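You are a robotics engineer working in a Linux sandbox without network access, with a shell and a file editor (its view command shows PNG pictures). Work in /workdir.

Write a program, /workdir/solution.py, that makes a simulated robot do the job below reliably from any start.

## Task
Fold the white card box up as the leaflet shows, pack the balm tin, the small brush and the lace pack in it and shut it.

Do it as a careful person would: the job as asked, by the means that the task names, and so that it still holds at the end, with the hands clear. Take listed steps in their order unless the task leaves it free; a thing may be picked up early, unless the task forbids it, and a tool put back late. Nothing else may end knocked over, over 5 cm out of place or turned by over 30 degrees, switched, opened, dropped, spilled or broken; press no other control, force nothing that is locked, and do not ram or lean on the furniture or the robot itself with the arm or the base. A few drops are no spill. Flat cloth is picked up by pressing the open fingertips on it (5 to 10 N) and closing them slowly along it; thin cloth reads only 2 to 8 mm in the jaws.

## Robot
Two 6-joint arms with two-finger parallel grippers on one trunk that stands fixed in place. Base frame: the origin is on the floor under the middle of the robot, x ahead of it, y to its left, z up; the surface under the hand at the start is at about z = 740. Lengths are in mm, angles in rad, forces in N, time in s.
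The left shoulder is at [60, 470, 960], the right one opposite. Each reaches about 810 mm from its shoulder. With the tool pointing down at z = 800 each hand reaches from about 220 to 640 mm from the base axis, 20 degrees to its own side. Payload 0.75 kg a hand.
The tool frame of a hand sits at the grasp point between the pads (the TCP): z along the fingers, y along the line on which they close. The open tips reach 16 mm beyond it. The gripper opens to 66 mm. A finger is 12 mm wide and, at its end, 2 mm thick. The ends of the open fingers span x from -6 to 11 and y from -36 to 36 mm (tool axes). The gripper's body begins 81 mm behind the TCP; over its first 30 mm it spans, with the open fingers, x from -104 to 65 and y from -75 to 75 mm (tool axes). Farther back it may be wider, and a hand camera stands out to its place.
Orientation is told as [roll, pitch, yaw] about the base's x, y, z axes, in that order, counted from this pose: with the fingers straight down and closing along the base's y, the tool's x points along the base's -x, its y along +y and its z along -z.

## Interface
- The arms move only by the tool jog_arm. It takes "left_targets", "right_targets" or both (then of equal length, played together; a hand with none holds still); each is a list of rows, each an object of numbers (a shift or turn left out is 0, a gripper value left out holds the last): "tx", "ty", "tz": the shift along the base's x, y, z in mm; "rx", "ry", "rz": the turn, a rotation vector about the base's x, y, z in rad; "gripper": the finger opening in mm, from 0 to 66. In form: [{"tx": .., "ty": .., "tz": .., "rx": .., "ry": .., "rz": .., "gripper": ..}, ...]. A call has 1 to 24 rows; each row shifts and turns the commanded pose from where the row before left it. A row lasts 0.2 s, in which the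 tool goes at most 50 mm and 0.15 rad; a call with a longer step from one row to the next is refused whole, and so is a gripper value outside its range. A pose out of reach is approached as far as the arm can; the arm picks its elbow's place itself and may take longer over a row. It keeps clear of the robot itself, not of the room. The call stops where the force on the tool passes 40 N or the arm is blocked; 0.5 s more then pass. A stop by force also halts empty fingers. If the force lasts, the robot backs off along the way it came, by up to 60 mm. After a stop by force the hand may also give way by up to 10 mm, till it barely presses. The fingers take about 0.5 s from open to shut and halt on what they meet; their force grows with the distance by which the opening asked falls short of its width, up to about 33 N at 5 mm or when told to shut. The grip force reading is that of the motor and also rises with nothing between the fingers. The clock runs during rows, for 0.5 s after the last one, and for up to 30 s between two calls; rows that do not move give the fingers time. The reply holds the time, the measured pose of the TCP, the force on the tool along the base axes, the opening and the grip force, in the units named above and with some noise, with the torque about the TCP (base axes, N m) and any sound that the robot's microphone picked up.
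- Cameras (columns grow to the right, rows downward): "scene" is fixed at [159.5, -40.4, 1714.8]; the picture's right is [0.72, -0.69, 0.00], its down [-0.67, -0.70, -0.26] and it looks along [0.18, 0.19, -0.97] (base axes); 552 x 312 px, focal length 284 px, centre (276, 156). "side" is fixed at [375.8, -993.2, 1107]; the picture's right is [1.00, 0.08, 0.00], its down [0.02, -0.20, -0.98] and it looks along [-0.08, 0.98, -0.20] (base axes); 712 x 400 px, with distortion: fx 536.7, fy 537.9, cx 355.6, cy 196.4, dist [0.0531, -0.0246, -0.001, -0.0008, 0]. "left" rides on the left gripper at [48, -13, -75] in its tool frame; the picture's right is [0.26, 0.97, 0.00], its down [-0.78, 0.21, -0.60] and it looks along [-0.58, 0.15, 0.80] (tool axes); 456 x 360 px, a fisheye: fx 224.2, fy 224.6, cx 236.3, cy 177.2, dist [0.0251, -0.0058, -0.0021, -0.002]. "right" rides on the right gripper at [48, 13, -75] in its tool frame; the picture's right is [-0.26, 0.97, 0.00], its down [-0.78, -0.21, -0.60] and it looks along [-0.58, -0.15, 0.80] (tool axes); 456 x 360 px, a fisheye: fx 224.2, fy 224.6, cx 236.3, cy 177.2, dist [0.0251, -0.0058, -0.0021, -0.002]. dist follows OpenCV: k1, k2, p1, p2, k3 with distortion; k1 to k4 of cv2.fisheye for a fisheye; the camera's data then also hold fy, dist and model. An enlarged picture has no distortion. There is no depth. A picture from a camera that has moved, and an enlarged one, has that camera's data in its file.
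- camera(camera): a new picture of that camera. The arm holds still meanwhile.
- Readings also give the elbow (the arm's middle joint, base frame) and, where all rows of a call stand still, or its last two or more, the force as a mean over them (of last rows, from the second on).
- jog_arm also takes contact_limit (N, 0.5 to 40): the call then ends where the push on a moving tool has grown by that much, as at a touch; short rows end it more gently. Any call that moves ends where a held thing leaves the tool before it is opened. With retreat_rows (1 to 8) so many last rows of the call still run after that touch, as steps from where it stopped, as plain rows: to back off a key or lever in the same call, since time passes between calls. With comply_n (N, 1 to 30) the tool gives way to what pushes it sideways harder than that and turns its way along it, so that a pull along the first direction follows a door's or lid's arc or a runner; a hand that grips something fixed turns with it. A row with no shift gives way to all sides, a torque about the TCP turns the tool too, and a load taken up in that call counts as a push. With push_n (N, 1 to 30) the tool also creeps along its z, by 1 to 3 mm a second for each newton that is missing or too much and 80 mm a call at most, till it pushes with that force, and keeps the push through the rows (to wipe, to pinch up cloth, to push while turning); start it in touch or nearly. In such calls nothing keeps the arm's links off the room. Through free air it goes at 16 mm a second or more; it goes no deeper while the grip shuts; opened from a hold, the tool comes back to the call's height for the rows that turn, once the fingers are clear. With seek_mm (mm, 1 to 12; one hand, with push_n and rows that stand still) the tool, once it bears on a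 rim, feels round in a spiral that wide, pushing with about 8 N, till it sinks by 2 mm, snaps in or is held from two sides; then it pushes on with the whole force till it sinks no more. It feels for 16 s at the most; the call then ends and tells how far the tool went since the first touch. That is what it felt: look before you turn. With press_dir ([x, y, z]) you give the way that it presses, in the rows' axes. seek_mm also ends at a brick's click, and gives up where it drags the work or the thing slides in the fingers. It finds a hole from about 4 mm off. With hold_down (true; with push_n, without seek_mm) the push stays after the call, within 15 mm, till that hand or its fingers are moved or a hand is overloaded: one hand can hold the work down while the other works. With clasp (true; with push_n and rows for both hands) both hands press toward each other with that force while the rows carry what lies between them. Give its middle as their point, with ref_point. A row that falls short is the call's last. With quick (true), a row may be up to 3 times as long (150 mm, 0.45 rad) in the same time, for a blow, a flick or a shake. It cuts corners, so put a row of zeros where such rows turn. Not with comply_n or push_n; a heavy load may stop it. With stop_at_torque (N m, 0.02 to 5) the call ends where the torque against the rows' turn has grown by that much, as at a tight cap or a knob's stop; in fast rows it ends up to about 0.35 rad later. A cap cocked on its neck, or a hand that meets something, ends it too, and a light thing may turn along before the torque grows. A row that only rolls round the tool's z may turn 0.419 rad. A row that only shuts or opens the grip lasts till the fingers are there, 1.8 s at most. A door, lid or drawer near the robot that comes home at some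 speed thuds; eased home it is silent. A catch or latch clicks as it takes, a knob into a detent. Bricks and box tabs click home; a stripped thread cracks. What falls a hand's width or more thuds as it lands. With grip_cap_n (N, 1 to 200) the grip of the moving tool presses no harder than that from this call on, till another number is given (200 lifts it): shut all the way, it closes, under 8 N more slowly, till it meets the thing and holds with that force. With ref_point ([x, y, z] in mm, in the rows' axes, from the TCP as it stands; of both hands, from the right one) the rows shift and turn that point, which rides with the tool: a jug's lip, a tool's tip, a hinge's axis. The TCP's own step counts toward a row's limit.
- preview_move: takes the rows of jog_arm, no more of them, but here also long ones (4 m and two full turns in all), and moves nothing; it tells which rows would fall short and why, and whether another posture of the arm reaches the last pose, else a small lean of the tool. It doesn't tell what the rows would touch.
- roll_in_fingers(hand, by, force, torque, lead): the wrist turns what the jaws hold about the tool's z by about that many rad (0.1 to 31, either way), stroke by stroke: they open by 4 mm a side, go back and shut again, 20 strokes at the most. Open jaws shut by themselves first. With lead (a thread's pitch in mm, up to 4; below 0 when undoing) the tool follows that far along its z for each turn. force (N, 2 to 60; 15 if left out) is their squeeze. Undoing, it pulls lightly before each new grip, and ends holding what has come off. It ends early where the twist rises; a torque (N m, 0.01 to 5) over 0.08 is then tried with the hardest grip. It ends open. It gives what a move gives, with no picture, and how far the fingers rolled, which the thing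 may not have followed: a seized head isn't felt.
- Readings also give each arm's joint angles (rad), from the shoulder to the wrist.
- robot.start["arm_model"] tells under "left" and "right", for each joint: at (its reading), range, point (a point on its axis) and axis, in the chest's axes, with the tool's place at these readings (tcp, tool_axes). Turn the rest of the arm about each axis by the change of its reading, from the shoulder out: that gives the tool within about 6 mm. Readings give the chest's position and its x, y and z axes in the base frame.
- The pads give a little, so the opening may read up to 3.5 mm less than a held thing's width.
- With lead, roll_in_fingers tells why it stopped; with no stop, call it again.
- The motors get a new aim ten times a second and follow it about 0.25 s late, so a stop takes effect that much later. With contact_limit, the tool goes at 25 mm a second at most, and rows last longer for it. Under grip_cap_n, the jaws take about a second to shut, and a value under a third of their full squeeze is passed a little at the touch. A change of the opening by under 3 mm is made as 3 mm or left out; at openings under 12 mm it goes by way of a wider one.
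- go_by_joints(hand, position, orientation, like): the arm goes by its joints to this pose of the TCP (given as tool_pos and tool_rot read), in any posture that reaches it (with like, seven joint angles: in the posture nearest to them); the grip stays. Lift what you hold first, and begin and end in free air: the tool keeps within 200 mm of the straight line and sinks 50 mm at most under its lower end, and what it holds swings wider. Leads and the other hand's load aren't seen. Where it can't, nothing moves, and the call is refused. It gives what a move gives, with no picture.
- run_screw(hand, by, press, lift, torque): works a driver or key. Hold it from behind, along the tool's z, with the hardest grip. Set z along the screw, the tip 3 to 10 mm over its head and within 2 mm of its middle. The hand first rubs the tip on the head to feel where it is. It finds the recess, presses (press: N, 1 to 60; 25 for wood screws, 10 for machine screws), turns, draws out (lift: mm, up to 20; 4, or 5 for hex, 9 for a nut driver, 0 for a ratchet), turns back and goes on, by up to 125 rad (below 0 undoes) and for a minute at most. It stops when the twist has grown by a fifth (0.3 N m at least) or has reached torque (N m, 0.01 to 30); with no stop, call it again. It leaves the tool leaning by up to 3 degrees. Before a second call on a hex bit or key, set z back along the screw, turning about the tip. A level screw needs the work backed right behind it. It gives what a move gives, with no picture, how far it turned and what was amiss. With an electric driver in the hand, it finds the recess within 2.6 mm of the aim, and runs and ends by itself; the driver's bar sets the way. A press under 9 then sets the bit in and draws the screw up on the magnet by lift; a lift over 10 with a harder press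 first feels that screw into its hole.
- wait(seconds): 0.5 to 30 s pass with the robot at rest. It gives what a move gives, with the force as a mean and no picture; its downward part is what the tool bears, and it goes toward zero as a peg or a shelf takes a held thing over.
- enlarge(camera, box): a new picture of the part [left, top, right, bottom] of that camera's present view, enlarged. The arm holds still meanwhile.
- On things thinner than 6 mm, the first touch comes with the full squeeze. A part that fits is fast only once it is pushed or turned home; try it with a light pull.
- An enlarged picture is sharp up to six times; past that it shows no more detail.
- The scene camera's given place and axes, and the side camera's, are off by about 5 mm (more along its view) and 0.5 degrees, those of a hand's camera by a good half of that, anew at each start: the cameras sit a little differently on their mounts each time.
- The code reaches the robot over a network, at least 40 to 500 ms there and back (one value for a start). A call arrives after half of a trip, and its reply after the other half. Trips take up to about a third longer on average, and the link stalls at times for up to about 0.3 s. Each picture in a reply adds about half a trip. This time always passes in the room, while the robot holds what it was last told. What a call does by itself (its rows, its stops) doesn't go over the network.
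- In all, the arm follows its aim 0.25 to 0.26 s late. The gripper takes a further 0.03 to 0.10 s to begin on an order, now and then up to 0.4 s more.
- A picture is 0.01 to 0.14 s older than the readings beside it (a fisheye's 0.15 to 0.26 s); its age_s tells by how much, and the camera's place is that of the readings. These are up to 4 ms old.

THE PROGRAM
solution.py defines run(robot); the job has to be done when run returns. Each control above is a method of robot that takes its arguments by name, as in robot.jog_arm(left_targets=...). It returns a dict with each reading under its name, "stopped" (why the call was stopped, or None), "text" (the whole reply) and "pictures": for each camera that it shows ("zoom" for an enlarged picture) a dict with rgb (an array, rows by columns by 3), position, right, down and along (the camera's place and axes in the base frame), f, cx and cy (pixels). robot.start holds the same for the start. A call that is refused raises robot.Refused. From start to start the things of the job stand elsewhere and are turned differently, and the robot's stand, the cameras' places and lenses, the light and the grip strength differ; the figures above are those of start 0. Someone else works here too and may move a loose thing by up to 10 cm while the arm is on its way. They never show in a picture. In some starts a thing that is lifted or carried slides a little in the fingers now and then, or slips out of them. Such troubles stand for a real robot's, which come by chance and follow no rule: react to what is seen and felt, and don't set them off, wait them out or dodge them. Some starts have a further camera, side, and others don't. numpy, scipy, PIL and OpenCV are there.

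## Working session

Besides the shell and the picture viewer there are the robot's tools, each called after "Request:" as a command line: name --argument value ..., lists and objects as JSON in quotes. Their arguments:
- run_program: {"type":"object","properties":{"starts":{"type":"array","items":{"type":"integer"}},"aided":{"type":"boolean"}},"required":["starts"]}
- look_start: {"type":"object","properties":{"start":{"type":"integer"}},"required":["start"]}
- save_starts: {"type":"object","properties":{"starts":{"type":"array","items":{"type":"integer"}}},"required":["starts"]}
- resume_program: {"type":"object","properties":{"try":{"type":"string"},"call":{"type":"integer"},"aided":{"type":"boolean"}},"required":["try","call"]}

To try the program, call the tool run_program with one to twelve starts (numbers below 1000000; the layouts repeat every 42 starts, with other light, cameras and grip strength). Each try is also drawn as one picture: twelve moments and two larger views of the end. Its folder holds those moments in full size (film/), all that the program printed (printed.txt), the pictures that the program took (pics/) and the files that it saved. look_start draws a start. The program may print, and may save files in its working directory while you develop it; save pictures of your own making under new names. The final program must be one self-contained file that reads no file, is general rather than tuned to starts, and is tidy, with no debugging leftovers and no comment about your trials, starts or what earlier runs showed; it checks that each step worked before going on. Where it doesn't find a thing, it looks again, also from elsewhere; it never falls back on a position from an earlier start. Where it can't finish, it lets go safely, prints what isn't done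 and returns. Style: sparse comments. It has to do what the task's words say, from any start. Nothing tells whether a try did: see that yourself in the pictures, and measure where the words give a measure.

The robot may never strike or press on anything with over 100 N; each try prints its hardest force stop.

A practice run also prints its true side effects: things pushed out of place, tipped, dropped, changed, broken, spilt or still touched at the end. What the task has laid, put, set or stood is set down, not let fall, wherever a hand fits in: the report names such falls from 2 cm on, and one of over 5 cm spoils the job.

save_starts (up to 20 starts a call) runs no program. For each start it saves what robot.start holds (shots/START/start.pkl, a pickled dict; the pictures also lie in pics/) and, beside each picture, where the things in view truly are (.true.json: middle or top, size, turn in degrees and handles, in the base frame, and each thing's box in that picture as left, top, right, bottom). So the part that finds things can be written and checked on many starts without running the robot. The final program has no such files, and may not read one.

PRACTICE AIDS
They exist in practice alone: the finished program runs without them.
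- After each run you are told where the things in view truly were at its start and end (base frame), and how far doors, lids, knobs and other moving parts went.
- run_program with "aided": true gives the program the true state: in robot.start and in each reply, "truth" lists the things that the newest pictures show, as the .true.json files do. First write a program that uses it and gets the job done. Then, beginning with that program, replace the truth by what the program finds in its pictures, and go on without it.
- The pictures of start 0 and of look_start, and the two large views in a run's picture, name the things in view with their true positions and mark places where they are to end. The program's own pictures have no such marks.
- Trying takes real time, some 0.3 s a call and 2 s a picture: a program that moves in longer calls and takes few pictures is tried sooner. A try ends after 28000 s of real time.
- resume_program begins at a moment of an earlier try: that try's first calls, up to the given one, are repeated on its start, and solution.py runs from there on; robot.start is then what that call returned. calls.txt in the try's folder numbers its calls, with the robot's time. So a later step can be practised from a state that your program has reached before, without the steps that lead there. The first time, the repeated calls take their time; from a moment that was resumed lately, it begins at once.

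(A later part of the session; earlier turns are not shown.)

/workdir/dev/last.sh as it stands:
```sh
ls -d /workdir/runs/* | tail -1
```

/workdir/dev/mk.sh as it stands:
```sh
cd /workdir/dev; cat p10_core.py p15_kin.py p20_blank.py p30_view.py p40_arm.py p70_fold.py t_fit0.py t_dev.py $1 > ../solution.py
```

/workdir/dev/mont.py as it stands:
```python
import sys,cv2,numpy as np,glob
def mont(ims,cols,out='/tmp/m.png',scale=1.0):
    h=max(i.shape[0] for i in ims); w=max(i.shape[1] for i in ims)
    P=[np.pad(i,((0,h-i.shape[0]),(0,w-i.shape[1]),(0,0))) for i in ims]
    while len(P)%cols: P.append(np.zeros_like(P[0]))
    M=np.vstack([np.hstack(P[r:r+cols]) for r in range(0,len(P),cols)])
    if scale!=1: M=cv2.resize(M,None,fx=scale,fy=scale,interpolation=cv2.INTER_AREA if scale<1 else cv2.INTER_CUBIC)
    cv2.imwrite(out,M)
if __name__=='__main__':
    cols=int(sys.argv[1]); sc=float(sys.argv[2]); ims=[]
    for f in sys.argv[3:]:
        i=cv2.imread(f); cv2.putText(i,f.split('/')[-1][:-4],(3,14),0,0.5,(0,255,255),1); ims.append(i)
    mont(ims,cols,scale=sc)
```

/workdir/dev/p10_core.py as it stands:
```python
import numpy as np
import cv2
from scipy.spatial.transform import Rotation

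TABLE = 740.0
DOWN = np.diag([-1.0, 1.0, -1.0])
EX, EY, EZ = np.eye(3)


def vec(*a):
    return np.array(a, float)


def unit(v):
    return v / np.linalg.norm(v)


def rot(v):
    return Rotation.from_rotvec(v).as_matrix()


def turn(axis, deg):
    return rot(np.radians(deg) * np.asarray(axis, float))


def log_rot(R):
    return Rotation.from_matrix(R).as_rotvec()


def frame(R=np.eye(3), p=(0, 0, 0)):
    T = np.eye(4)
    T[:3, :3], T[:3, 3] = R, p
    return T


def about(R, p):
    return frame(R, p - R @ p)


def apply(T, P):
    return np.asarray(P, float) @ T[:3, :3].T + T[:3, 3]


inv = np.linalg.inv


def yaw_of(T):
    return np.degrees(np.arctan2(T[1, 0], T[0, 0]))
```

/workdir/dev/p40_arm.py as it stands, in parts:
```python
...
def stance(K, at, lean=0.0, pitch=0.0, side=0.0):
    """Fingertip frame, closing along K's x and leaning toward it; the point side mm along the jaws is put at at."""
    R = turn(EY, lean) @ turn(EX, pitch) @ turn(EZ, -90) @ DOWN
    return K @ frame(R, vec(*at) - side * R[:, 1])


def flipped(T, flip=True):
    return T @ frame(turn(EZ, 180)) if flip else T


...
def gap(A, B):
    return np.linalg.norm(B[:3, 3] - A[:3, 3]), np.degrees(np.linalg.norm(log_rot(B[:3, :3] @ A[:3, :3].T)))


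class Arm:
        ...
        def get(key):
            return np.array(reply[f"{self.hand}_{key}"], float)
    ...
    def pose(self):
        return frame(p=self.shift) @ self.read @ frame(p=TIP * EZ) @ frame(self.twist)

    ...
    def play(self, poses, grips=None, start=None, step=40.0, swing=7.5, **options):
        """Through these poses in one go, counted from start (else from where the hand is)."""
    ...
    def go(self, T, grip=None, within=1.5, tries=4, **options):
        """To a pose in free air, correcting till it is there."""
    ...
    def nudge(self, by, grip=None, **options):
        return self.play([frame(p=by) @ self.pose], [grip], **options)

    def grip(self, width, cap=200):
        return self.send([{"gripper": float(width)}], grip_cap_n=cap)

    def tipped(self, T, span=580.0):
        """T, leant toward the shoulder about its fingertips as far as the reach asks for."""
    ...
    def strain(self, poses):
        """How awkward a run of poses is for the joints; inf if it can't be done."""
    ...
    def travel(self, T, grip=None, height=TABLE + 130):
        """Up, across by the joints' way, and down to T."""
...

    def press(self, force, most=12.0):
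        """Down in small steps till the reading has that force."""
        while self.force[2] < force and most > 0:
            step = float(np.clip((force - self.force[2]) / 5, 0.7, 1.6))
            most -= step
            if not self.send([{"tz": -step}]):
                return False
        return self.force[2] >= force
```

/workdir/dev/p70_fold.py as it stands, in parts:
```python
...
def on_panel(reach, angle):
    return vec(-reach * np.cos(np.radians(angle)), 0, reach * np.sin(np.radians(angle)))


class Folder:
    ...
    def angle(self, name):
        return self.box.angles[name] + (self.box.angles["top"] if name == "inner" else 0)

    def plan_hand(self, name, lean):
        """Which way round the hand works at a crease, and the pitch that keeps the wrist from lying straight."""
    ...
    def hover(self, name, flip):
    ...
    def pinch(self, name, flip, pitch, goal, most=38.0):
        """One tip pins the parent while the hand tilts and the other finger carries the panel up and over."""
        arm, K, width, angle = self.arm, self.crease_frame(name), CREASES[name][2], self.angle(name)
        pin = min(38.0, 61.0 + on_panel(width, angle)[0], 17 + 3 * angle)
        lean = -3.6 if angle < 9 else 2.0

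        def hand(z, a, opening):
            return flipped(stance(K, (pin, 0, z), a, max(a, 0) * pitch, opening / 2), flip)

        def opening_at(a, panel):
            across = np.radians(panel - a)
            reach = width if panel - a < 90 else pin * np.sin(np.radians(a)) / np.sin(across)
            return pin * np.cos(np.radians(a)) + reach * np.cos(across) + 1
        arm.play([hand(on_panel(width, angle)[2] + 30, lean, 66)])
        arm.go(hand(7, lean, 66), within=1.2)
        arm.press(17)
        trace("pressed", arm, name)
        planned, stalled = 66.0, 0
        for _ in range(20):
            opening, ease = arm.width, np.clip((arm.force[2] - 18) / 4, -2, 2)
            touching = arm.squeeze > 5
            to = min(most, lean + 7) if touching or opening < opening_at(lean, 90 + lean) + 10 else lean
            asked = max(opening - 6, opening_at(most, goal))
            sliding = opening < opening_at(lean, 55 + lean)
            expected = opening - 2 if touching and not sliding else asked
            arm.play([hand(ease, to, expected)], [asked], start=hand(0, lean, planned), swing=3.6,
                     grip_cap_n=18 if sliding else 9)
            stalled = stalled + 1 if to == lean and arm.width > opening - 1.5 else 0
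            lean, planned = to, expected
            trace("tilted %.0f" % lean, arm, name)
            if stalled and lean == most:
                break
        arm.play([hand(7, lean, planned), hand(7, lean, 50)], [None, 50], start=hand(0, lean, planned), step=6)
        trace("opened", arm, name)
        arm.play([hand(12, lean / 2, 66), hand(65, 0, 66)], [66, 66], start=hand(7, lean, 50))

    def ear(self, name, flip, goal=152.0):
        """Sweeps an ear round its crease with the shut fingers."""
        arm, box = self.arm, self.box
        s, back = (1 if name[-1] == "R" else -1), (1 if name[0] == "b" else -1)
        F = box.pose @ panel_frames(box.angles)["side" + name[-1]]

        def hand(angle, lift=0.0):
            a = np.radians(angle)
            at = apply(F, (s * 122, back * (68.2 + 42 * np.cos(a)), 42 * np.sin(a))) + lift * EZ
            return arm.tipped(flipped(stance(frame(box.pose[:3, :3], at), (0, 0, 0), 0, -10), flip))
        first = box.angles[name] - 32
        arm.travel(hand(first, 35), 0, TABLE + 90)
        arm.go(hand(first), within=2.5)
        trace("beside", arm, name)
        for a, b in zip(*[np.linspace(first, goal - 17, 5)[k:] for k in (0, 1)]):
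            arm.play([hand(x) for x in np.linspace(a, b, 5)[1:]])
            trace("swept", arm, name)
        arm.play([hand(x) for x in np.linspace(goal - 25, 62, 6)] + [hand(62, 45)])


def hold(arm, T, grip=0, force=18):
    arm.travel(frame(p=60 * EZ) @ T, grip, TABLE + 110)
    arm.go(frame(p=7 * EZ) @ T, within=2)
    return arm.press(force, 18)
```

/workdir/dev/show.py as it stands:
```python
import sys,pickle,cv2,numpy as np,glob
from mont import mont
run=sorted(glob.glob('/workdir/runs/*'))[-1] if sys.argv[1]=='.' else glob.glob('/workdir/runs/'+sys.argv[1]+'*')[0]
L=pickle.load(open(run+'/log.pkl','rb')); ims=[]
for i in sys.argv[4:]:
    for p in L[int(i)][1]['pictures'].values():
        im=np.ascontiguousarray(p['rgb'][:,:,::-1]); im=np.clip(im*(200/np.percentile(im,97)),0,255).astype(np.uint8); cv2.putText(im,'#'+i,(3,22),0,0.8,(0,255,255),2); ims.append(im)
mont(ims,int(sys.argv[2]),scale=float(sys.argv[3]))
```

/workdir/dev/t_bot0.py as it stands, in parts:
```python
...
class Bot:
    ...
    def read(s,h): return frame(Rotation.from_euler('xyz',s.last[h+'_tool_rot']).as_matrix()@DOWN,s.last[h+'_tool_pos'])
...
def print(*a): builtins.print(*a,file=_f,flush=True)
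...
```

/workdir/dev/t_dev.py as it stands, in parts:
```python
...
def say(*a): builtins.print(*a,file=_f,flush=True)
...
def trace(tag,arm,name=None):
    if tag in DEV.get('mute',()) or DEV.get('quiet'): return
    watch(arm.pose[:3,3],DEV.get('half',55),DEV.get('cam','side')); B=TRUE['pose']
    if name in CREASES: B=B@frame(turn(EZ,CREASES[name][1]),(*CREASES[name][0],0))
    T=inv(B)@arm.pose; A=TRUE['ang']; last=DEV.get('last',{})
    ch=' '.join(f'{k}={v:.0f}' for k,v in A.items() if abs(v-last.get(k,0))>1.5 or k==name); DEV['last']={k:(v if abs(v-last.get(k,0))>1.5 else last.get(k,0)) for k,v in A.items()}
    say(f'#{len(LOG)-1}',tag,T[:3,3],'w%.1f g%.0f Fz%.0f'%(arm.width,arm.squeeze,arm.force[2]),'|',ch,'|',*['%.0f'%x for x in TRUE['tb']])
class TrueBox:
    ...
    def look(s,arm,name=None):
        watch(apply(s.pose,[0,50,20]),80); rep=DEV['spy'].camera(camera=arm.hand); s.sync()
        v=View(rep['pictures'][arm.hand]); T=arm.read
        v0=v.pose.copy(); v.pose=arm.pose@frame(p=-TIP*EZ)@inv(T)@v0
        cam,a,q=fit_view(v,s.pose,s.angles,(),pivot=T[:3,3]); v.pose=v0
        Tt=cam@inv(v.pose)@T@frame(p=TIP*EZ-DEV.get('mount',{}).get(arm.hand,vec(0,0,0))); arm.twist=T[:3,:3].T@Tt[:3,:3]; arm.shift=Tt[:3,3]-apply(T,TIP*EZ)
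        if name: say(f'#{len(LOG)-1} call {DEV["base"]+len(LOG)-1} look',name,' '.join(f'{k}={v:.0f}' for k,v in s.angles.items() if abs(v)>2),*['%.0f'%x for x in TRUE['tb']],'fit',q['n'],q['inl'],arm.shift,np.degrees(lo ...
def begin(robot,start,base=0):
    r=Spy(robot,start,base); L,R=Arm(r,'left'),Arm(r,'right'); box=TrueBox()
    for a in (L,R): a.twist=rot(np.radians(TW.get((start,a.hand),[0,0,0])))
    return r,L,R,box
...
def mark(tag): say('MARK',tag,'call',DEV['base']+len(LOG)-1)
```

```bash
cd /workdir/dev; cat > pl.py <<'E'
exec(open('p10_core.py').read())
import sys,pickle,glob
run=sorted(glob.glob('/workdir/runs/*'))[-1] if sys.argv[1]=='.' else glob.glob('/workdir/runs/'+sys.argv[1]+'*')[0]
L=pickle.load(open(run+'/log.pkl','rb')); h=sys.argv[2]
f=lambda v,p=0:' '.join(f'{x:.{p}f}' for x in v)
for i in range(int(sys.argv[3]),int(sys.argv[4])+1):
    n,r=L[i]
    if h+'_tool_pos' not in r: continue
    T=frame(Rotation.from_euler('xyz',r[h+'_tool_rot']).as_matrix()@DOWN,r[h+'_tool_pos']); w=r[h+'_width']; B=inv(r['true']['pose']) if r['true']['pose'] is not None else np.eye(4)
    rows=r['kw'].get(h+'_targets',[]); s=[sum(x.get(k,0) for x in rows) for k in ('tx','ty','tz')]
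    print(i,'cmd',f(s,1),'| tips',f(apply(B@T,[0,w/2,16]),1),'/',f(apply(B@T,[0,-w/2,16]),1),'| w%.1f g%.0f'%(w,r[h+'_grasp_force']),'F',f(r[h+'_ft_force']),'|',f(r['true']['tb'] or []),(r['stopped'] or '')[:60])
E
python3 pl.py . left 94 121; python3 - <<'E'
import pickle,glob
L=pickle.load(open(sorted(glob.glob('/workdir/runs/*'))[-1]+'/log.pkl','rb'))
print(L[119][1]['stopped'])
print([ (i,list(L[i][1].keys())) for i in (318,)])
E
grep -n "" $(sh last.sh)/calls.txt | sed -n '288,296p' | cut -c1-300
```

```text
95 cmd -1.1 4.2 -55.0 | tips -145.3 7.4 25.3 / -79.5 3.4 28.7 | w66.0 g0 F 1 -1 3 | 385 121 742 -6 0 
96 cmd -0.5 -2.2 -23.3 | tips -146.4 5.9 2.6 / -80.7 0.9 6.4 | w66.0 g0 F 0 -2 3 | 385 121 742 -6 0 
97 cmd 0.0 0.0 -1.6 | tips -146.4 5.9 -0.2 / -80.7 0.8 3.6 | w66.0 g0 F 1 0 4 | 385 121 742 -6 0 
98 cmd 0.0 0.0 -1.6 | tips -146.7 6.3 -1.0 / -81.1 1.2 2.7 | w66.0 g0 F -0 3 6 | 385 121 742 -6 0 
99 cmd 0.0 0.0 -1.6 | tips -146.7 6.3 -1.1 / -81.0 1.2 2.7 | w66.0 g0 F -1 2 8 | 385 121 742 -6 0 
100 cmd 0.0 0.0 -1.6 | tips -146.6 6.3 -1.1 / -80.9 1.0 2.7 | w66.0 g0 F -3 4 14 | 385 121 742 -6 0 
101 cmd 0.0 0.0 -0.7 | tips -146.6 6.2 -1.1 / -80.9 0.8 2.7 | w66.0 g0 F -2 5 16 | 385 121 742 -6 0 
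102 cmd 0.0 0.0 -0.7 | tips -146.6 6.1 -1.1 / -80.9 0.7 2.7 | w66.0 g0 F -3 5 18 | 385 121 742 -6 0 
103 cmd 3.0 -0.3 0.3 | tips -146.2 5.9 -1.3 / -85.9 -0.3 1.8 | w60.7 g3 F -10 12 24 | 385 121 742 -6 0 
104 cmd 2.6 -0.3 1.7 | tips -145.7 5.3 -1.2 / -89.1 -0.8 1.3 | w57.0 g6 F -11 12 19 | 385 121 741 -6 0 
105 cmd 1.8 -0.2 3.6 | tips -141.9 4.3 5.1 / -89.3 -0.7 1.6 | w52.9 g0 F -9 10 13 | 385 121 741 -6 0 
106 cmd 4.0 -0.4 -1.5 | tips -134.6 3.8 4.8 / -89.4 -0.4 1.5 | w45.5 g0 F -10 10 16 | 385 121 741 -6 0 
107 cmd 3.7 -0.4 -0.6 | tips -129.8 3.3 4.7 / -89.2 -0.4 1.6 | w40.9 g0 F -11 11 16 | 385 121 741 -6 0 
108 cmd 2.3 -0.2 -0.6 | tips -125.2 3.0 4.1 / -89.4 -0.3 1.4 | w36.1 g0 F -11 12 20 | 385 121 741 -6 0 
109 cmd 2.4 -0.3 0.5 | tips -117.8 2.4 3.5 / -89.5 -0.2 1.4 | w28.5 g0 F -11 10 18 | 385 121 741 -6 0 
110 cmd 3.8 -0.4 -0.3 | tips -110.7 1.9 3.2 / -89.9 0.1 1.7 | w20.9 g0 F -12 12 18 | 385 121 741 -6 0 
111 cmd 5.8 -0.6 0.4 | tips -102.9 1.2 4.2 / -90.1 0.0 1.6 | w13.1 g0 F -10 11 18 | 385 121 741 -6 0 
112 cmd 5.4 -0.6 -0.8 | tips -95.0 0.6 4.1 / -89.2 -0.0 2.1 | w6.2 g0 F -11 11 17 | 384 121 741 -6 0 
113 cmd 2.0 -0.2 -0.4 | tips -94.5 0.5 5.2 / -88.9 -0.1 2.5 | w6.2 g0 F -11 10 17 | 384 121 741 -6 0 
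114 cmd 1.9 -0.2 -0.7 | tips -94.0 0.2 6.1 / -88.8 -0.4 2.7 | w6.2 g0 F -11 9 16 | 384 121 741 -6 0 
115 cmd 1.8 -0.2 -1.1 | tips -93.1 0.2 6.8 / -88.3 -0.4 2.9 | w6.2 g0 F -11 9 15 | 384 121 741 -6 0 
117 cmd 0.0 0.0 -0.7 | tips -92.9 0.2 6.7 / -88.3 -0.3 2.9 | w6.0 g0 F -10 8 18 | 384 121 741 -6 0 
119 cmd -16.5 1.7 20.0 | tips -120.7 2.6 31.8 / -89.3 -1.7 4.4 | w41.9 g1 F -2 4 0 | 390 118 742 -6 0 stopped in row 4 (left hand): the force on the tool passed i
120 cmd -23.0 2.4 46.1 | tips -153.0 6.8 56.1 / -87.5 0.1 52.0 | w66.0 g0 F 5 -7 -3 | 394 116 741 -6 0 
121 cmd 1.2 4.3 29.8 | tips -151.0 8.9 83.8 / -85.2 4.1 83.6 | w66.0 g0 F 5 -6 -3 | 394 116 741 -6 0 
stopped in row 4 (left hand): the force on the tool passed its limit at 40 N (the readings are from after the stop); the commanded pose is now the measured one
[(318, ['stopped', '3.63 times; it has an f, cx and cy of its own', 'truth', 'pictures', 'kw', 'true'])]
288:288 288.7 s jog_arm
289:289 288.9 s enlarge
290:290 289.3 s camera
291:291 290.4 s jog_arm
292:292 291.5 s jog_arm
293:293 292.5 s jog_arm
294:294 293.4 s jog_arm
295:295 294.3 s jog_arm
296:296 295.2 s jog_arm
```

```bash
cd /workdir/dev; python3 show.py . 3 0.6 115 117 245 317 289 290
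```

```text
(no output)
```

View /tmp/m.png

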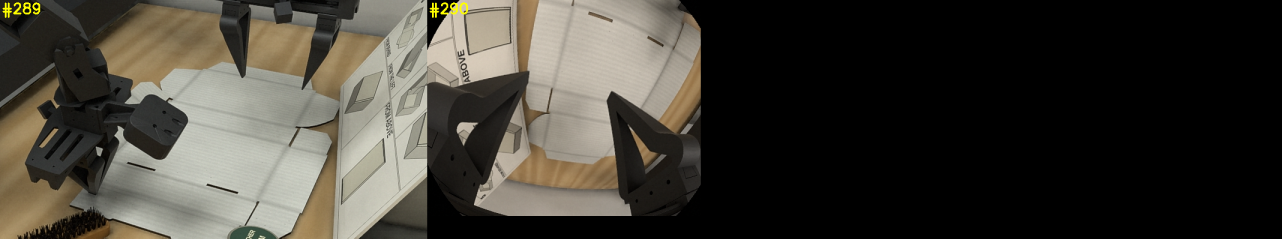

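```bash
cd /workdir/dev; python3 pl.py . left 291 297; python3 pl.py . right 291 297;  python3 pl.py . right 115 123
```

```text
291 cmd 33.7 -2.8 -87.2 | tips 47.4 7.3 109.2 / 113.1 1.5 109.4 | w66.0 g0 F 0 -1 1 | 446 97 741 -3 0 
292 cmd 31.3 -3.5 -105.4 | tips 48.9 10.4 91.6 / 114.7 4.6 91.0 | w66.0 g0 F -5 4 1 | 446 97 741 -3 0 
293 cmd 29.4 -6.4 -87.4 | tips 50.1 9.8 88.3 / 115.8 3.9 87.9 | w66.0 g0 F -4 4 1 | 446 97 741 -3 0 
294 cmd 28.3 -5.7 -84.2 | tips 52.4 9.9 83.9 / 118.1 3.9 83.7 | w66.0 g0 F 2 -2 3 | 446 97 741 -3 0 
295 cmd 26.1 -5.7 -79.9 | tips 52.8 10.7 75.0 / 118.5 4.7 74.2 | w66.0 g0 F -3 2 2 | 446 97 741 -3 0 
296 cmd 0.0 0.0 -1.6 | tips 52.8 10.7 75.0 / 118.5 4.6 74.2 | w66.0 g0 F -1 0 2 | 446 97 741 -3 0 
297 cmd 0.0 0.0 -1.6 | tips 50.6 12.2 62.6 / 116.3 6.1 60.8 | w66.0 g0 F 2 -3 -4 | 446 97 741 -3 0 
291 cmd 0.0 0.0 0.0 | tips -69.4 -147.2 4.2 / -69.4 -147.2 4.2 | w0.0 g23 F 1 -0 1 | 446 97 741 -3 0 
292 cmd 0.0 0.0 0.0 | tips -69.4 -147.2 4.2 / -69.4 -147.2 4.2 | w0.0 g22 F 0 -2 1 | 446 97 741 -3 0 
293 cmd 0.0 0.0 0.0 | tips -69.4 -147.2 4.2 / -69.4 -147.2 4.2 | w0.0 g22 F -0 -1 0 | 446 97 741 -3 0 
294 cmd 0.0 0.0 0.0 | tips -69.4 -147.2 4.2 / -69.4 -147.2 4.2 | w0.0 g22 F 0 -0 0 | 446 97 741 -3 0 
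295 cmd 0.0 0.0 0.0 | tips -69.4 -147.2 4.2 / -69.4 -147.2 4.2 | w0.0 g23 F 0 0 1 | 446 97 741 -3 0 
296 cmd 0.0 0.0 0.0 | tips -69.4 -147.2 4.2 / -69.4 -147.2 4.2 | w0.0 g23 F 1 -1 0 | 446 97 741 -3 0 
297 cmd 0.0 0.0 0.0 | tips -69.4 -147.2 4.2 / -69.4 -147.2 4.2 | w0.0 g23 F -0 1 0 | 446 97 741 -3 0 
115 cmd 0.0 0.0 0.0 | tips -0.7 -166.0 3.5 / -0.7 -166.0 3.5 | w0.0 g22 F -5 -5 16 | 384 121 741 -6 0 
117 cmd 0.0 0.0 0.0 | tips -0.6 -166.0 3.5 / -0.6 -166.0 3.5 | w0.0 g23 F -4 -6 16 | 384 121 741 -6 0 
119 cmd 0.0 0.0 0.0 | tips -3.3 -165.7 3.8 / -3.3 -165.7 3.8 | w0.0 g23 F 2 2 3 | 390 118 742 -6 0 stopped in row 4 (left hand): the force on the tool passed i
120 cmd 0.0 0.0 0.0 | tips -6.4 -164.7 3.8 / -6.4 -164.7 3.8 | w0.0 g22 F 2 2 2 | 394 116 741 -6 0 
121 cmd 0.0 0.0 0.0 | tips -6.4 -164.7 3.8 / -6.4 -164.7 3.8 | w0.0 g22 F 2 2 1 | 394 116 741 -6 0 
```

```bash
cd /workdir/dev; python3 - <<'E'
s=open('p70_fold.py').read()
i=s.index('        arm.play([hand(on_panel(width, angle)[2] + 30'); j=s.index('    def ear(')
s=s[:i]+'''        arm.play([hand(on_panel(width, angle)[2] + 30, lean, 66)])
        arm.go(hand(7, lean, 66), within=1.2)
        arm.press(13 if flat else 17)
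        trace("pressed", arm, name)
        planned = 66.0
        if flat:
            arm.grip(0, 10)
            planned = arm.width
            for to in (24, most) if planned > width - 4 else ():
                ease = np.clip((arm.force[2] - 18) / 4, -2, 2)
                arm.play([hand(ease, a, planned) for a in np.linspace(lean, to, 5)[1:]], start=hand(0, lean, planned))
                lean = to
        for _ in range(0 if flat else 20):
            opening, ease = arm.width, np.clip((arm.force[2] - 18) / 4, -2, 2)
            touching = arm.squeeze > 5 or opening < opening_at(lean, max(angle, lean) + 6) - 4
            sliding = opening < opening_at(lean, 55 + lean)
            to = min(most, lean + 7) if touching else lean
            asked = max(opening - 6, opening_at(most, goal))
            expected = opening - 2 if arm.squeeze > 5 and not sliding else asked
            arm.play([hand(ease, to, expected)], [asked], start=hand(0, lean, planned), swing=3.6,
                     grip_cap_n=18 if sliding else 9)
            done = lean == most and arm.width > opening - 1.5
            lean, planned = to, expected
            trace("tilted", arm, name)
            if done:
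                break
        trace("peak", arm, name)
        openings = list(np.arange(arm.width, 66, 5.0)) + [66]
        arm.play([hand(4 + min(k, 4), lean * (1 - 0.7 * k / len(openings)), w) for k, w in enumerate(openings)], openings,
                 start=hand(0, lean, planned))
        arm.play([hand(65, 0, 66)])

'''+s[j:]
s=s.replace("        lean = -3.6 if angle < 9 else 2.0\n","        flat = angle < 9\n        lean = -3.6 if flat else 2.0\n")
s=s.replace("pin = min(38.0, 61.0 + on_panel(width, angle)[0], 17 + 3 * angle)","pin = min(38.0, 62.0 + on_panel(width, angle)[0], 17 + 3 * angle)")
s=s.rstrip()+'''


def drag(arm, box, goal, far=8, angle=5):
    for _ in range(4):
        off = gap(box.pose, goal)
        if off[0] < far and off[1] < angle:
            break
        T = min((flipped(stance(box.pose, (0, 0, 1.5)), f) for f in (False, True)), key=lambda T: gap(arm.pose, T)[1])
        hold(arm, T, 66, 16)
        more = about(turn(EZ, np.clip(0.8 * (yaw_of(goal) - yaw_of(box.pose)), -5, 5)), goal[:3, 3])
        arm.play([more @ goal @ inv(box.pose) @ arm.pose], step=8, swing=2)
        arm.nudge(70 * EZ)
        box.look(arm, "drag")


'''
open('p70_fold.py','w').write(s)
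E
cat > e21.py <<'E'
def run(robot):
    r,L,R,box=begin(robot,2)
    L.travel(flipped(stance(box.pose,(0,0,110)),True),66); box.look(L,'L')
    A=frame(turn(EZ,-3),(385,185,741.5))
    DEV['mute']=['pressed','tilted']
    F=Folder(L,box)
    for name,goal in (('sideL',145),('sideR',145)):
        for k in range(9):
            if k==0 or gap(box.pose,A)[0]>25:
                drag(L,box,A,15,10); flip,pitch=F.plan_hand(name,36); say(flip,pitch)
            F.hover(name,flip)
            if F.angle(name)>75: break
            F.pinch(name,flip,pitch,goal)
    drag(L,box,A,15,10)
    mark('sides')
E
sed -i "s/^TW={/TW={(2,'left'):[0.4,0.4,-4.4],(2,'right'):[1.2,-1.6,-0.8],/" t_dev.py; sh mk.sh e21.py
```

```text
(no output)
```

Request:
run_program --starts '[2]' --aided true

```text
start 2: the program ran to its end; ended at 581 s after 535 calls; force stops 1, the hardest at 40 N; side effects: none; picture: runs/026_start2/film.png
truly, at the start (base frame, mm): white card box middle [346.0, 146.0, 741.0], turned -12.0 degrees; balm tin middle [515.0, -39.0, 750.0], turned 98.0 degrees; white card box inside top [346.0, 147.0, 743.0], turned -12.0 degrees; small brush middle [373.0, -131.0, 750.0], turned 59.0 degrees; lace pack middle [507.0, -147.0, 749.0], turned -116.0 degrees; white card box right side middle [459.0, 121.0, 741.0], turned to 0.0 degrees (shut 90.0, open 0.0); white card box back wall middle [367.0, 240.0, 741.0], turned to -0.0 degrees (shut 90.0, open 0.0); white card box right back ear middle [480.0, 214.0, 741.0], turned to 0.0 degrees (shut 90.0, open 0.0); white card box front wall middle [325.0, 52.0, 741.0], turned to -0.0 degrees (shut 90.0, open 0.0); white card box right front ear middle [438.0, 25.0, 741.0], turned to -0.0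 degrees (shut 90.0, open 0.0); white card box wall top middle [319.0, 24.0, 741.0], turned to -0.0 degrees (shut 90.0, open 0.0); white card box left side middle [233.0, 171.0, 741.0], turned to 0.0 degrees (shut 90.0, open 0.0); white card box left back ear middle [253.0, 264.0, 741.0], turned to 0.0 degrees (shut 90.0, open 0.0); white card box lid middle [386.0, 329.0, 741.0], turned to -0.0 degrees (shut 90.0, open 0.0); white card box inner wall middle [313.0, -2.0, 741.0], turned to -0.0 degrees (shut 90.0, open 0.0); white card box right lid wing middle [490.0, 309.0, 741.0], turned to 0.0 degrees (shut 90.0, open 0.0)
truly, at the end (base frame, mm): white card box middle [373.0, 173.0, 741.0], turned -7.0 degrees; balm tin middle [515.0, -39.0, 750.0], turned 98.0 degrees; white card box inside top [373.0, 174.0, 743.0], turned -7.0 degrees; small brush middle [373.0, -131.0, 750.0], turned 59.0 degrees; lace pack middle [507.0, -147.0, 749.0], turned -116.0 degrees; white card box right side middle [469.0, 160.0, 766.0], turned to 76.6 degrees (shut 90.0, open 0.0); white card box right front ear middle [456.0, 63.0, 765.0], turned to 0.1 degrees (shut 90.0, open 0.0); white card box right back ear middle [482.0, 255.0, 765.0], turned to 0.1 degrees (shut 90.0, open 0.0); white card box front wall middle [360.0, 77.0, 742.0], turned to 0.1 degrees (shut 90.0, open 0.0); white card box back wall middle [385.0, 268.0, 741.0], turned to 0.0 degrees (shut 90.0, open 0.0); white card box wall top middle [357.0, 49.0, 742.0], turned to -0.1 degrees (shut 90.0, open 0.0); white card box inner wall middle [353.0, 22.0, 742.0], turned to -0.0 degrees (shut 90.0, open 0.0); white card box left side middle [275.0, 185.0, 765.0], turned to 74.2 degrees (shut 90.0, open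 0.0); white card box right lid wing middle [502.0, 348.0, 742.0], turned to 0.2 degrees (shut 90.0, open 0.0); white card box left front ear middle [262.0, 89.0, 765.0], turned to -0.8 degrees (shut 90.0, open 0.0); white card box left back ear middle [288.0, 280.0, 765.0], turned to -1.0 degrees (shut 90.0, open 0.0)
truly, parts that move: white card box right side turns from 90 (shut) to 0 (open) degrees: 0 at the start, 0 to 131.3 on the way, 76.6 at the end; white card box back wall turns from 90 (shut) to 0 (open) degrees: -0 at the start, -0 to 0.3 on the way, 0 at the end; white card box right back ear turns from 90 (shut) to 0 (open) degrees: 0 at the start, 0 to 0.3 on the way, 0.1 at the end; white card box front wall turns from 90 (shut) to 0 (open) degrees: -0 at the start, -0 to 0.4 on the way, 0.1 at the end; white card box right front ear turns from 90 (shut) to 0 (open) degrees: -0 at the start, -0 to 0.4 on the way, 0.1 at the end; white card box wall top turns from 90 (shut) to 0 (open) degrees: -0 at the start, -0.1 to -0 on the way, -0.1 at the end; white card box left side turns from 90 (shut) to 0 (open) degrees: 0 at the start, 0 to 135.1 on the way, 74.2 at the end; white card box left back ear turns from 90 (shut) to 0 (open) degrees: 0 at the start, -1.5 to 0.2 on the way, -1 at the end
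```

```bash
cd /workdir/dev; cut -c1-110 $(sh last.sh)/out.txt
```

```text
#5 call 5 look L  346 146 741 -12 0 fit 339 335 [ 0.1 -2.6  1.6] [ 0.4  0.4 -4.7]
#19 call 19 look drag  374 169 741 -6 0 fit 241 239 [ 0.9 -2.3  1.5] [ 0.5  0.5 -4.7]
#39 call 39 look drag  377 169 742 -6 0 fit 246 244 [ 1.  -2.5  1.6] [ 0.5  0.4 -4.3]
#60 call 60 look drag  378 169 741 -6 0 fit 243 242 [ 0.8 -3.   1.5] [ 0.5  0.4 -4.2]
#76 call 76 look drag  380 170 741 -5 0 fit 245 243 [-0.4 -2.8  1.4] [ 0.5  0.5 -4.7]
True 0
#81 call 81 look sideL  380 170 741 -5 0 fit 216 210 [-0.8 -4.3  1. ] [ 0.5  0.4 -4.6]
#96 peak [-18.3  -1.4  18.8] w45.8 g6 Fz15 | sideL=42 | 378 169 741 -5 0
#102 call 102 look sideL sideL=17 383 170 741 -5 0 fit 220 214 [-0.2 -3.1  1.5] [ 0.4  0.4 -4. ]
#122 peak [-10.9  -0.8  20.6] w49.9 g7 Fz19 | sideL=60 | 383 169 741 -5 0
#128 call 128 look sideL sideL=31 386 169 741 -5 0 fit 216 210 [-0.1 -2.6  1.7] [ 0.4  0.5 -3.9]
#148 STOP stopped in row 1 (left hand): the held thing left the tool; the commanded pose is now the 
#151 STOP stopped in row 1 (left hand): the held thing left the tool; the commanded pose is now the 
#152 STOP stopped in row 1 (left hand): the held thing left the tool; the commanded pose is now the 
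#153 STOP stopped in row 1 (left hand): the held thing left the tool; the commanded pose is now the 
#154 peak [-1.  -0.8 12.2] w13.1 g2 Fz2 | sideL=110 | 390 167 741 -5 0
#159 call 159 look sideL sideL=60 396 167 742 -5 0 fit 161 154 [ 1.2 -4.3  1.7] [ 0.3  0.5 -4.4]
#182 peak [26.6 -2.  12.2] w23.2 g1 Fz18 | sideL=135 fearL=-2 | 394 166 741 -5 0
#187 call 187 look sideL sideL=76 398 166 741 -5 0 fit 177 166 [ 1.7 -5.8  2.3] [ 0.1  0.4 -4.6]
#207 call 207 look drag sideL=76 389 174 741 -6 0 fit 217 196 [ 1.2 -2.2  1.5] [ 0.2  0.5 -3.9]
True 0
#212 call 212 look sideR sideL=76 389 174 741 -6 0 fit 161 157 [-0.1  2.1  0.2] [ 0.2  0.1 -3.8]
#229 peak [-3.2 -0.5  7.7] w8.5 g0 Fz-0 | sideR=0 sideL=76 | 407 168 741 -5 0
#235 call 235 look sideR sideL=76 391 171 741 -6 0 fit 167 162 [-0.1  4.2  0.5] [-0.1 -0.1 -4.5]
#253 peak [-0.9 -4.2  8.3] w0.0 g1 Fz-2 | sideR=1 | 405 167 742 -5 0
#259 call 259 look sideR sideL=75 388 168 741 -7 0 fit 168 163 [-0.6  3.4  0. ] [-0.1 -0.2 -4. ]
#276 peak [-18.3  -1.1  17.2] w45.3 g8 Fz9 | sideR=43 | 392 165 741 -7 0
#282 call 282 look sideR sideR=18 sideL=75 386 169 742 -8 0 fit 152 138 [-1.   2.9  0.5] [-0.1 -0.1 -3.7]
#305 peak [-16.4   3.5  17.9] w45.3 g7 Fz17 | sideR=54 | 388 168 741 -8 0
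#311 call 311 look sideR sideR=26 sideL=75 379 172 741 -9 0 fit 134 126 [-1.1  3.   1. ] [-0.2 -0.1 -4.1]
#334 peak [-14.7   1.5  18.2] w40.2 g17 Fz18 | sideR=64 | 378 171 741 -9 0
#340 call 340 look sideR sideR=35 sideL=75 369 176 741 -10 0 fit 129 122 [-0.8  4.6  1. ] [-0.2 -0.2 -4.6]
#363 peak [-11.8  -0.1  17.3] w35.2 g14 Fz18 | sideR=75 | 363 177 741 -11 0
#364 STOP stopped in row 2 (left hand): the force on the tool passed its limit at 40 N (the readings
#368 call 368 look sideR sideR=42 sideL=75 353 184 742 -11 0 fit 121 113 [-0.5  4.7  1. ] [-0.3 -0.2 -4.7]
#388 STOP stopped in row 2 (left hand): the held thing left the tool; the commanded pose is now the 
#393 peak [-1.8  1.4  9.4] w15.9 g1 Fz8 | sideR=109 | 350 181 741 -11 0
#419 call 419 look drag sideR=60 sideL=74 363 175 742 -9 0 fit 200 184 [-0.9  2.5  1.8] [ 0.1  0.3 -4.5]
#440 call 440 look drag sideR=60 sideL=74 375 172 742 -7 0 fit 203 192 [-0.9  2.1  1.6] [ 0.1  0.2 -4. ]
#456 call 456 look drag sideR=60 sideL=74 376 173 742 -7 0 fit 203 193 [-0.7  2.6  1.8] [-0.   0.2 -3.9]
#472 call 472 look drag sideR=60 sideL=74 377 175 742 -6 0 fit 204 195 [-0.7  2.4  1.5] [ 0.   0.2 -4.4]
True 0
#477 call 477 look sideR sideR=60 sideL=74 377 175 742 -6 0 fit 107 106 [-1.3  4.3  3. ] [-0.6  0.3 -4.6]
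#502 peak [21.5 -3.3 12.3] w22.3 g0 Fz18 | sideR=129 | 385 170 741 -6 0
#507 call 507 look sideR sideR=72 sideL=74 376 174 742 -7 0 fit 114 110 [-1.2  4.3  3.9] [-0.8  0.5 -4.4]
#533 peak [23.9 -1.8 13.6] w23.7 g0 Fz19 | sideR=131 | 383 170 741 -7 0
MARK sides call 535
```

```bash
cd /workdir/dev; cat > e22.py <<'E'
def run(robot):
    r,L,R,box=begin(robot,2,535)
    box.look(L,'L')
    K=box.pose@frame(turn(EZ,90))
    R.travel(R.tipped(stance(K,(-160,0,70),-15)),0); box.look(R,'R')
    hold(R,R.tipped(stance(K,(-162,0,1.5),-15))); trace('held',R); mark('held')
    F=Folder(L,box)
    for name in ('bearL','bearR','fearR','fearL'):
        F.ear(name,False); box.look(L,name)
    R.nudge(60*EZ); mark('ears')
E
sh mk.sh e22.py
```

```text
(no output)
```

Request:
resume_program --try "026_start2" --call 535 --aided true

```text
start 2: the program ran to its end; ended at 674 s after 102 calls; force stops 1, the hardest at 40 N; side effects: kit box inner is still touched; picture: runs/027_start2/film.png
truly, at the start (base frame, mm): white card box middle [346.0, 146.0, 741.0], turned -12.0 degrees; balm tin middle [515.0, -39.0, 750.0], turned 98.0 degrees; white card box inside top [346.0, 147.0, 743.0], turned -12.0 degrees; small brush middle [373.0, -131.0, 750.0], turned 59.0 degrees; lace pack middle [507.0, -147.0, 749.0], turned -116.0 degrees; white card box right side middle [459.0, 121.0, 741.0], turned to 0.0 degrees (shut 90.0, open 0.0); white card box back wall middle [367.0, 240.0, 741.0], turned to -0.0 degrees (shut 90.0, open 0.0); white card box right back ear middle [480.0, 214.0, 741.0], turned to 0.0 degrees (shut 90.0, open 0.0); white card box front wall middle [325.0, 52.0, 741.0], turned to -0.0 degrees (shut 90.0, open 0.0); white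 card box right front ear middle [438.0, 25.0, 741.0], turned to -0.0 degrees (shut 90.0, open 0.0); white card box wall top middle [319.0, 24.0, 741.0], turned to -0.0 degrees (shut 90.0, open 0.0); white card box left side middle [233.0, 171.0, 741.0], turned to 0.0 degrees (shut 90.0, open 0.0); white card box left back ear middle [253.0, 264.0, 741.0], turned to 0.0 degrees (shut 90.0, open 0.0); white card box lid middle [386.0, 329.0, 741.0], turned to -0.0 degrees (shut 90.0, open 0.0); white card box inner wall middle [313.0, -2.0, 741.0], turned to -0.0 degrees (shut 90.0, open 0.0); white card box right lid wing middle [490.0, 309.0, 741.0], turned to 0.0 degrees (shut 90.0, open 0.0)
truly, at the end (base frame, mm): white card box middle [327.0, 171.0, 742.0], turned 18.0 degrees; balm tin middle [515.0, -39.0, 750.0], turned 98.0 degrees; white card box inside top [327.0, 172.0, 743.0], turned 18.0 degrees; small brush middle [373.0, -131.0, 750.0], turned 59.0 degrees; lace pack middle [507.0, -147.0, 749.0], turned -116.0 degrees; white card box inner wall middle [374.0, 27.0, 741.0], turned to 0.0 degrees (shut 90.0, open 0.0); white card box wall top middle [366.0, 53.0, 741.0], turned to -0.0 degrees (shut 90.0, open 0.0); white card box front wall middle [357.0, 79.0, 741.0], turned to -0.0 degrees (shut 90.0, open 0.0); white card box left front ear middle [264.0, 48.0, 765.0], turned to -0.8 degrees (shut 90.0, open 0.0); white card box right front ear middle [450.0, 108.0, 765.0], turned to 0.9 degrees (shut 90.0, open 0.0); white card box left side middle [235.0, 141.0, 765.0], turned to 75.7 degrees (shut 90.0, open 0.0); white card box right side middle [420.0, 201.0, 765.0], turned to 76.6 degrees (shut 90.0, open 0.0); white card box back wall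 middle [297.0, 262.0, 741.0], turned to -0.0 degrees (shut 90.0, open 0.0); white card box right back ear middle [389.0, 292.0, 765.0], turned to 1.1 degrees (shut 90.0, open 0.0); white card box left back ear middle [205.0, 232.0, 765.0], turned to 1.2 degrees (shut 90.0, open 0.0); black cream dauber middle [345.0, -285.0, 769.0], turned -90.0 degrees
truly, parts that move: white card box right side turns from 90 (shut) to 0 (open) degrees: 0 at the start, 0 to 131.3 on the way, 76.6 at the end; white card box back wall turns from 90 (shut) to 0 (open) degrees: -0 at the start, -0.2 to 0.9 on the way, -0 at the end; white card box right back ear turns from 90 (shut) to 0 (open) degrees: 0 at the start, 0 to 6.5 on the way, 1.1 at the end; white card box front wall turns from 90 (shut) to 0 (open) degrees: -0 at the start, -4 to 0.4 on the way, -0 at the end; white card box right front ear turns from 90 (shut) to 0 (open) degrees: -0 at the start, -0 to 14.2 on the way, 0.9 at the end; white card box wall top turns from 90 (shut) to 0 (open) degrees: -0 at the start, -0.1 to 1 on the way, -0 at the end; white card box left side turns from 90 (shut) to 0 (open) degrees: 0 at the start, 0 to 135.1 on the way, 75.7 at the end; white card box left back ear turns from 90 (shut) to 0 (open) degrees: 0 at the start, -1.5 to 2.4 on the way, 1.2 at the end
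```

```bash
cd /workdir/dev; cut -c1-130 $(sh last.sh)/out.txt
```

```text
#3 call 538 look L sideR=77 sideL=74 373 173 741 -7 0 fit 123 121 [-1.5  4.4  2.7] [-0.2  0.5 -5.1]
#8 call 543 look R sideR=77 sideL=74 373 173 741 -7 0 fit 97 94 [ 3.   1.8 -5.5] [ 0.7 -1.7 -1. ]
#28 held [   1.8 -157.8    1.7] w0.0 g22 Fz3 | sideR=77 sideL=74 | 373 173 741 -7 0
MARK held call 563
#37 beside [-123.9  105.7   20.9] w0.0 g0 Fz-5 | bearL=1 | 373 172 742 -7 0
#39 swept [-115.2  105.7   32.9] w0.0 g0 Fz0 | bearL=2 | 385 169 741 -10 0
#41 swept [-111.4  102.7   38.8] w0.0 g0 Fz2 | sideL=76 bearL=2 | 409 154 741 -11 0
#43 swept [-110.2   84.    40.6] w0.0 g0 Fz0 | bearL=2 | 417 146 741 -9 0
#45 swept [-122.3   63.2   37.5] w0.0 g0 Fz4 | sideL=74 bearL=1 | 419 141 741 -8 0
#48 call 583 look bearL sideR=76 sideL=76 421 142 742 -9 0 fit 72 42 [-0.7  3.6  1.8] [ 0.5  0.3 -3.5]
#53 beside [119.7 104.8  24.1] w0.0 g0 Fz2 | bearR=0 sideL=76 | 421 142 742 -9 0
#55 swept [105.5 104.3  17.9] w0.0 g0 Fz-4 | sideR=89 bearR=6 | 413 146 742 -5 0
#57 swept [87.2 89.3 38.2] w0.0 g0 Fz-3 | sideR=101 bearR=5 | 411 147 742 -5 0
#59 swept [78.2 55.3 41.2] w0.0 g0 Fz-2 | sideR=113 bearR=1 | 408 149 742 -3 0
#61 swept [90.  21.4 45.5] w0.0 g0 Fz1 | sideR=98 bearR=1 | 407 149 742 -3 0
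#64 call 599 look bearR sideR=77 sideL=76 389 157 742 4 0 fit 66 60 [ 0.7  2.8 -0.1] [ 0.3  0.1 -3.8]
#69 beside [ 121.3 -102.4   23.3] w0.0 g0 Fz2 | sideR=77 fearR=1 | 389 157 742 4 0
#71 swept [  93.7 -107.1   17.3] w0.0 g0 Fz-4 | sideR=104 fearR=10 | 388 158 742 5 0
#73 swept [  74.3 -109.2   39.4] w0.0 g0 Fz-4 | front=-4 inner=2 sideR=110 fearR=14 | 371 163 743 10 1
#75 swept [  83.3 -110.4   42.7] w0.0 g0 Fz-2 | front=-0 inner=0 sideR=99 fearR=10 | 332 168 742 18 0
#77 swept [106.1 -85.4  37.2] w0.0 g0 Fz-3 | sideR=82 fearR=2 | 331 168 741 19 0
#80 call 615 look fearR sideR=77 sideL=76 331 168 742 19 0 fit 134 113 [-1.8  4.7  0.7] [-0.2 -0.7 -4.6]
#90 beside [  18.8 -117.    97. ] w0.0 g0 Fz-3 | sideR=77 fearL=-1 | 327 171 742 18 0
#92 swept [  18.5 -116.9   96.8] w0.0 g0 Fz-3 | fearL=-1 | 327 171 742 18 0
#94 swept [  18.4 -116.9   97. ] w0.0 g0 Fz-2 | fearL=-1 | 327 171 742 18 0
#96 swept [  18.3 -116.9   97.1] w0.0 g0 Fz-2 | fearL=-1 | 327 171 742 18 0
#98 swept [  18.2 -116.9   97.3] w0.0 g0 Fz-3 | fearL=-1 | 327 171 742 18 0
#101 call 636 look fearL sideR=77 sideL=76 327 171 742 18 0 fit 143 141 [-2.8  2.8  1.5] [-0.  -0.3 -4.1]
MARK ears call 637
```

```bash
cd /workdir/dev; python3 pl.py . right 9 28 | cut -c1-130; python3 pl.py . right 100 102;  python3 pl.py . left 81 90 | cut -c1-130; python3 show.py . 3 0.6 37 39 57 71 73 90
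```

```text
9 cmd -3.5 -4.1 43.4 | tips -3.5 -168.1 98.3 / -3.5 -168.1 98.3 | w0.0 g22 F 5 9 -4 | 373 173 741 -7 0 
10 cmd 1.0 3.5 -31.4 | tips -2.4 -161.7 86.0 / -2.4 -161.7 86.0 | w0.0 g23 F 1 1 2 | 373 173 741 -7 0 
11 cmd -0.4 -2.1 -18.9 | tips -5.0 -164.1 67.2 / -5.0 -164.1 67.2 | w0.0 g22 F 1 2 3 | 373 173 741 -7 0 
12 cmd 2.2 -0.3 -53.2 | tips -4.0 -169.3 7.8 / -4.0 -169.3 7.8 | w0.0 g22 F -6 -7 2 | 373 173 741 -7 0 
13 cmd 1.7 4.7 6.1 | tips -1.2 -165.1 9.1 / -1.2 -165.1 9.1 | w0.0 g22 F -1 -3 1 | 373 173 741 -7 0 
14 cmd -1.4 1.1 4.9 | tips -2.2 -164.6 9.8 / -2.2 -164.6 9.8 | w0.0 g22 F -3 -3 -2 | 373 173 741 -7 0 
15 cmd -0.5 0.5 4.2 | tips -3.0 -165.4 9.6 / -3.0 -165.4 9.6 | w0.0 g22 F 2 3 -5 | 373 173 741 -7 0 
16 cmd 0.0 0.0 -1.6 | tips -3.0 -165.2 9.9 / -3.0 -165.2 9.9 | w0.0 g23 F -1 0 -3 | 373 173 741 -7 0 
17 cmd 0.0 0.0 -1.6 | tips -2.8 -164.9 10.4 / -2.8 -164.9 10.4 | w0.0 g22 F -1 -1 -2 | 373 173 741 -7 0 
18 cmd 0.0 0.0 -1.6 | tips -2.8 -164.6 10.6 / -2.8 -164.6 10.6 | w0.0 g22 F -2 -3 -1 | 373 173 741 -7 0 
19 cmd 0.0 0.0 -1.6 | tips -2.6 -164.3 10.9 / -2.6 -164.3 10.9 | w0.0 g22 F -2 -4 -0 | 373 173 741 -7 0 
20 cmd 0.0 0.0 -1.6 | tips -1.9 -163.0 11.2 / -1.9 -163.0 11.2 | w0.0 g22 F 0 -0 0 | 373 173 741 -7 0 
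21 cmd 0.0 0.0 -1.6 | tips -1.6 -162.3 11.3 / -1.6 -162.3 11.3 | w0.0 g22 F 1 0 1 | 373 173 741 -7 0 
22 cmd 0.0 0.0 -1.6 | tips -1.4 -161.8 11.5 / -1.4 -161.8 11.5 | w0.0 g23 F 0 -0 2 | 373 173 741 -7 0 
23 cmd 0.0 0.0 -1.6 | tips -1.2 -161.3 11.5 / -1.2 -161.3 11.5 | w0.0 g23 F -1 -1 2 | 373 173 741 -7 0 
24 cmd 0.0 0.0 -1.6 | tips -0.8 -161.1 10.9 / -0.8 -161.1 10.9 | w0.0 g22 F -2 -3 2 | 373 173 741 -7 0 
25 cmd 0.0 0.0 -1.6 | tips -1.2 -161.3 9.1 / -1.2 -161.3 9.1 | w0.0 g22 F -3 -4 4 | 373 173 741 -7 0 
26 cmd 0.0 0.0 -1.6 | tips -1.0 -160.7 7.7 / -1.0 -160.7 7.7 | w0.0 g22 F -1 -4 3 | 373 173 741 -7 0 
27 cmd 0.0 0.0 -1.6 | tips -0.9 -160.0 7.3 / -0.9 -160.0 7.3 | w0.0 g22 F -1 -2 3 | 373 173 741 -7 0 
102 cmd 0.0 0.0 60.0 | tips -32.2 -148.5 3.9 / -32.2 -148.5 3.9 | w0.0 g22 F -3 -0 3 | 327 171 742 18 0 
81 cmd -206.5 -49.5 11.7 | tips 18.6 -122.0 95.4 / 18.6 -122.0 95.4 | w0.0 g0 F 12 -7 -2 | 328 171 741 18 0 
82 cmd -131.3 -34.6 -37.1 | tips 18.4 -121.8 95.3 / 18.4 -121.8 95.3 | w0.0 g0 F 12 -7 -2 | 328 171 742 18 0 
83 cmd -131.0 -34.7 -37.0 | tips 18.3 -121.7 95.4 / 18.3 -121.7 95.4 | w0.0 g0 F 12 -7 -3 | 328 171 742 18 0 
84 cmd -130.9 -34.7 -37.1 | tips 18.2 -121.7 95.5 / 18.2 -121.7 95.5 | w0.0 g0 F 11 -7 -3 | 328 171 742 18 0 
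85 cmd -130.8 -34.7 -37.2 | tips 18.4 -121.8 95.8 / 18.4 -121.8 95.8 | w0.0 g0 F 12 -7 -2 | 328 171 742 18 0 
86 cmd -131.0 -34.7 -72.5 | tips 18.3 -121.7 95.9 / 18.3 -121.7 95.9 | w0.0 g0 F 10 -6 -3 | 328 171 742 18 0 
87 cmd -130.9 -34.7 -72.6 | tips 19.2 -122.0 96.0 / 19.2 -122.0 96.0 | w0.0 g0 F 10 -6 -2 | 327 171 742 18 0 
88 cmd -130.8 -34.7 -72.7 | tips 19.1 -122.0 96.1 / 19.1 -122.0 96.1 | w0.0 g0 F 9 -5 -3 | 327 171 742 18 0 
89 cmd -130.7 -34.7 -72.8 | tips 19.1 -122.0 96.3 / 19.1 -122.0 96.3 | w0.0 g0 F 9 -5 -3 | 327 171 742 18 0 
```

```bash
cd /workdir/dev; python3 - <<'E'
s=open('p70_fold.py').read()
i=s.index('    def ear('); j=s.index('def hold(')
s=s[:i]+'''    def ear(self, name, goal=160.0):
        """Takes an ear between the jaws from above and rolls it round its crease."""
        arm, box = self.arm, self.box
        s, back = (1 if name[-1] == "R" else -1), (1 if name[0] == "b" else -1)

        def hand(angle, lift=0.0):
            K = box.pose @ frame(turn(EZ, s * back * angle), (s * 91.5, back * 68.2, 0))
            return flipped(stance(K, (0, back * 35, 25 + lift)), flip)
        first, costs = box.angles[name], []
        for flip in (False, True):
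            costs.append(arm.strain([hand(a) for a in np.linspace(first, goal, 7)]))
        flip = bool(np.argmin(costs))
        say(name, costs)
        arm.travel(frame(hand(first)[:3, :3], apply(box.pose, (s * 50, 90, 100))), 50)
        arm.go(hand(first, 50), within=3)
        arm.go(hand(first), within=3)
        arm.grip(0, 30)
        trace("gripped", arm, name)
        for a, b in zip(*[np.linspace(first, goal, 5)[k:] for k in (0, 1)]):
            arm.play([hand(x) for x in np.linspace(a, b, 7)[1:]])
            trace("rolled", arm, name)
        arm.play([hand(x) for x in np.linspace(goal, 88, 11)[1:]])
        arm.play([hand(88), hand(88), hand(88, 60)], [22, 22, 22])
        arm.play([frame(arm.pose[:3, :3], apply(box.pose, (s * 50, 90, 100)))])


'''+s[j:]
s=s.replace("return arm.press(force, 18)","return arm.press(force)").replace("arm.go(frame(p=7 * EZ) @ T, within=2)","arm.go(frame(p=9 * EZ) @ T, within=4, tries=2)")
open('p70_fold.py','w').write(s)
s=open('p40_arm.py').read()
s=s.replace("most=12.0","most=50.0").replace("np.clip((force - self.force[2]) / 5, 0.7, 1.6)","np.clip((force - self.force[2]) / 4, 1.0, 3.5)")
open('p40_arm.py','w').write(s)
E
cat > e22.py <<'E'
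def run(robot):
    r,L,R,box=begin(robot,2,535)
    box.look(L,'L'); L.travel(flipped(stance(box.pose,(0,90,100)),True))
    F=Folder(L,box)
    for tag,s in (('L',1),('R',-1)):
        K=box.pose@frame(turn(EZ,90))
        R.travel(R.tipped(stance(K,(-160,-60*s,70),-28)),0); box.look(R,'R')
        hold(R,R.tipped(stance(K,(-160,-60*s,1.5),-28))); trace('held',R); mark('held')
        for name in ('fear'+tag,'bear'+tag):
            F.ear(name); box.look(L,name)
        R.nudge(60*EZ)
    mark('ears')
E
sh mk.sh e22.py
```

```text
(no output)
```

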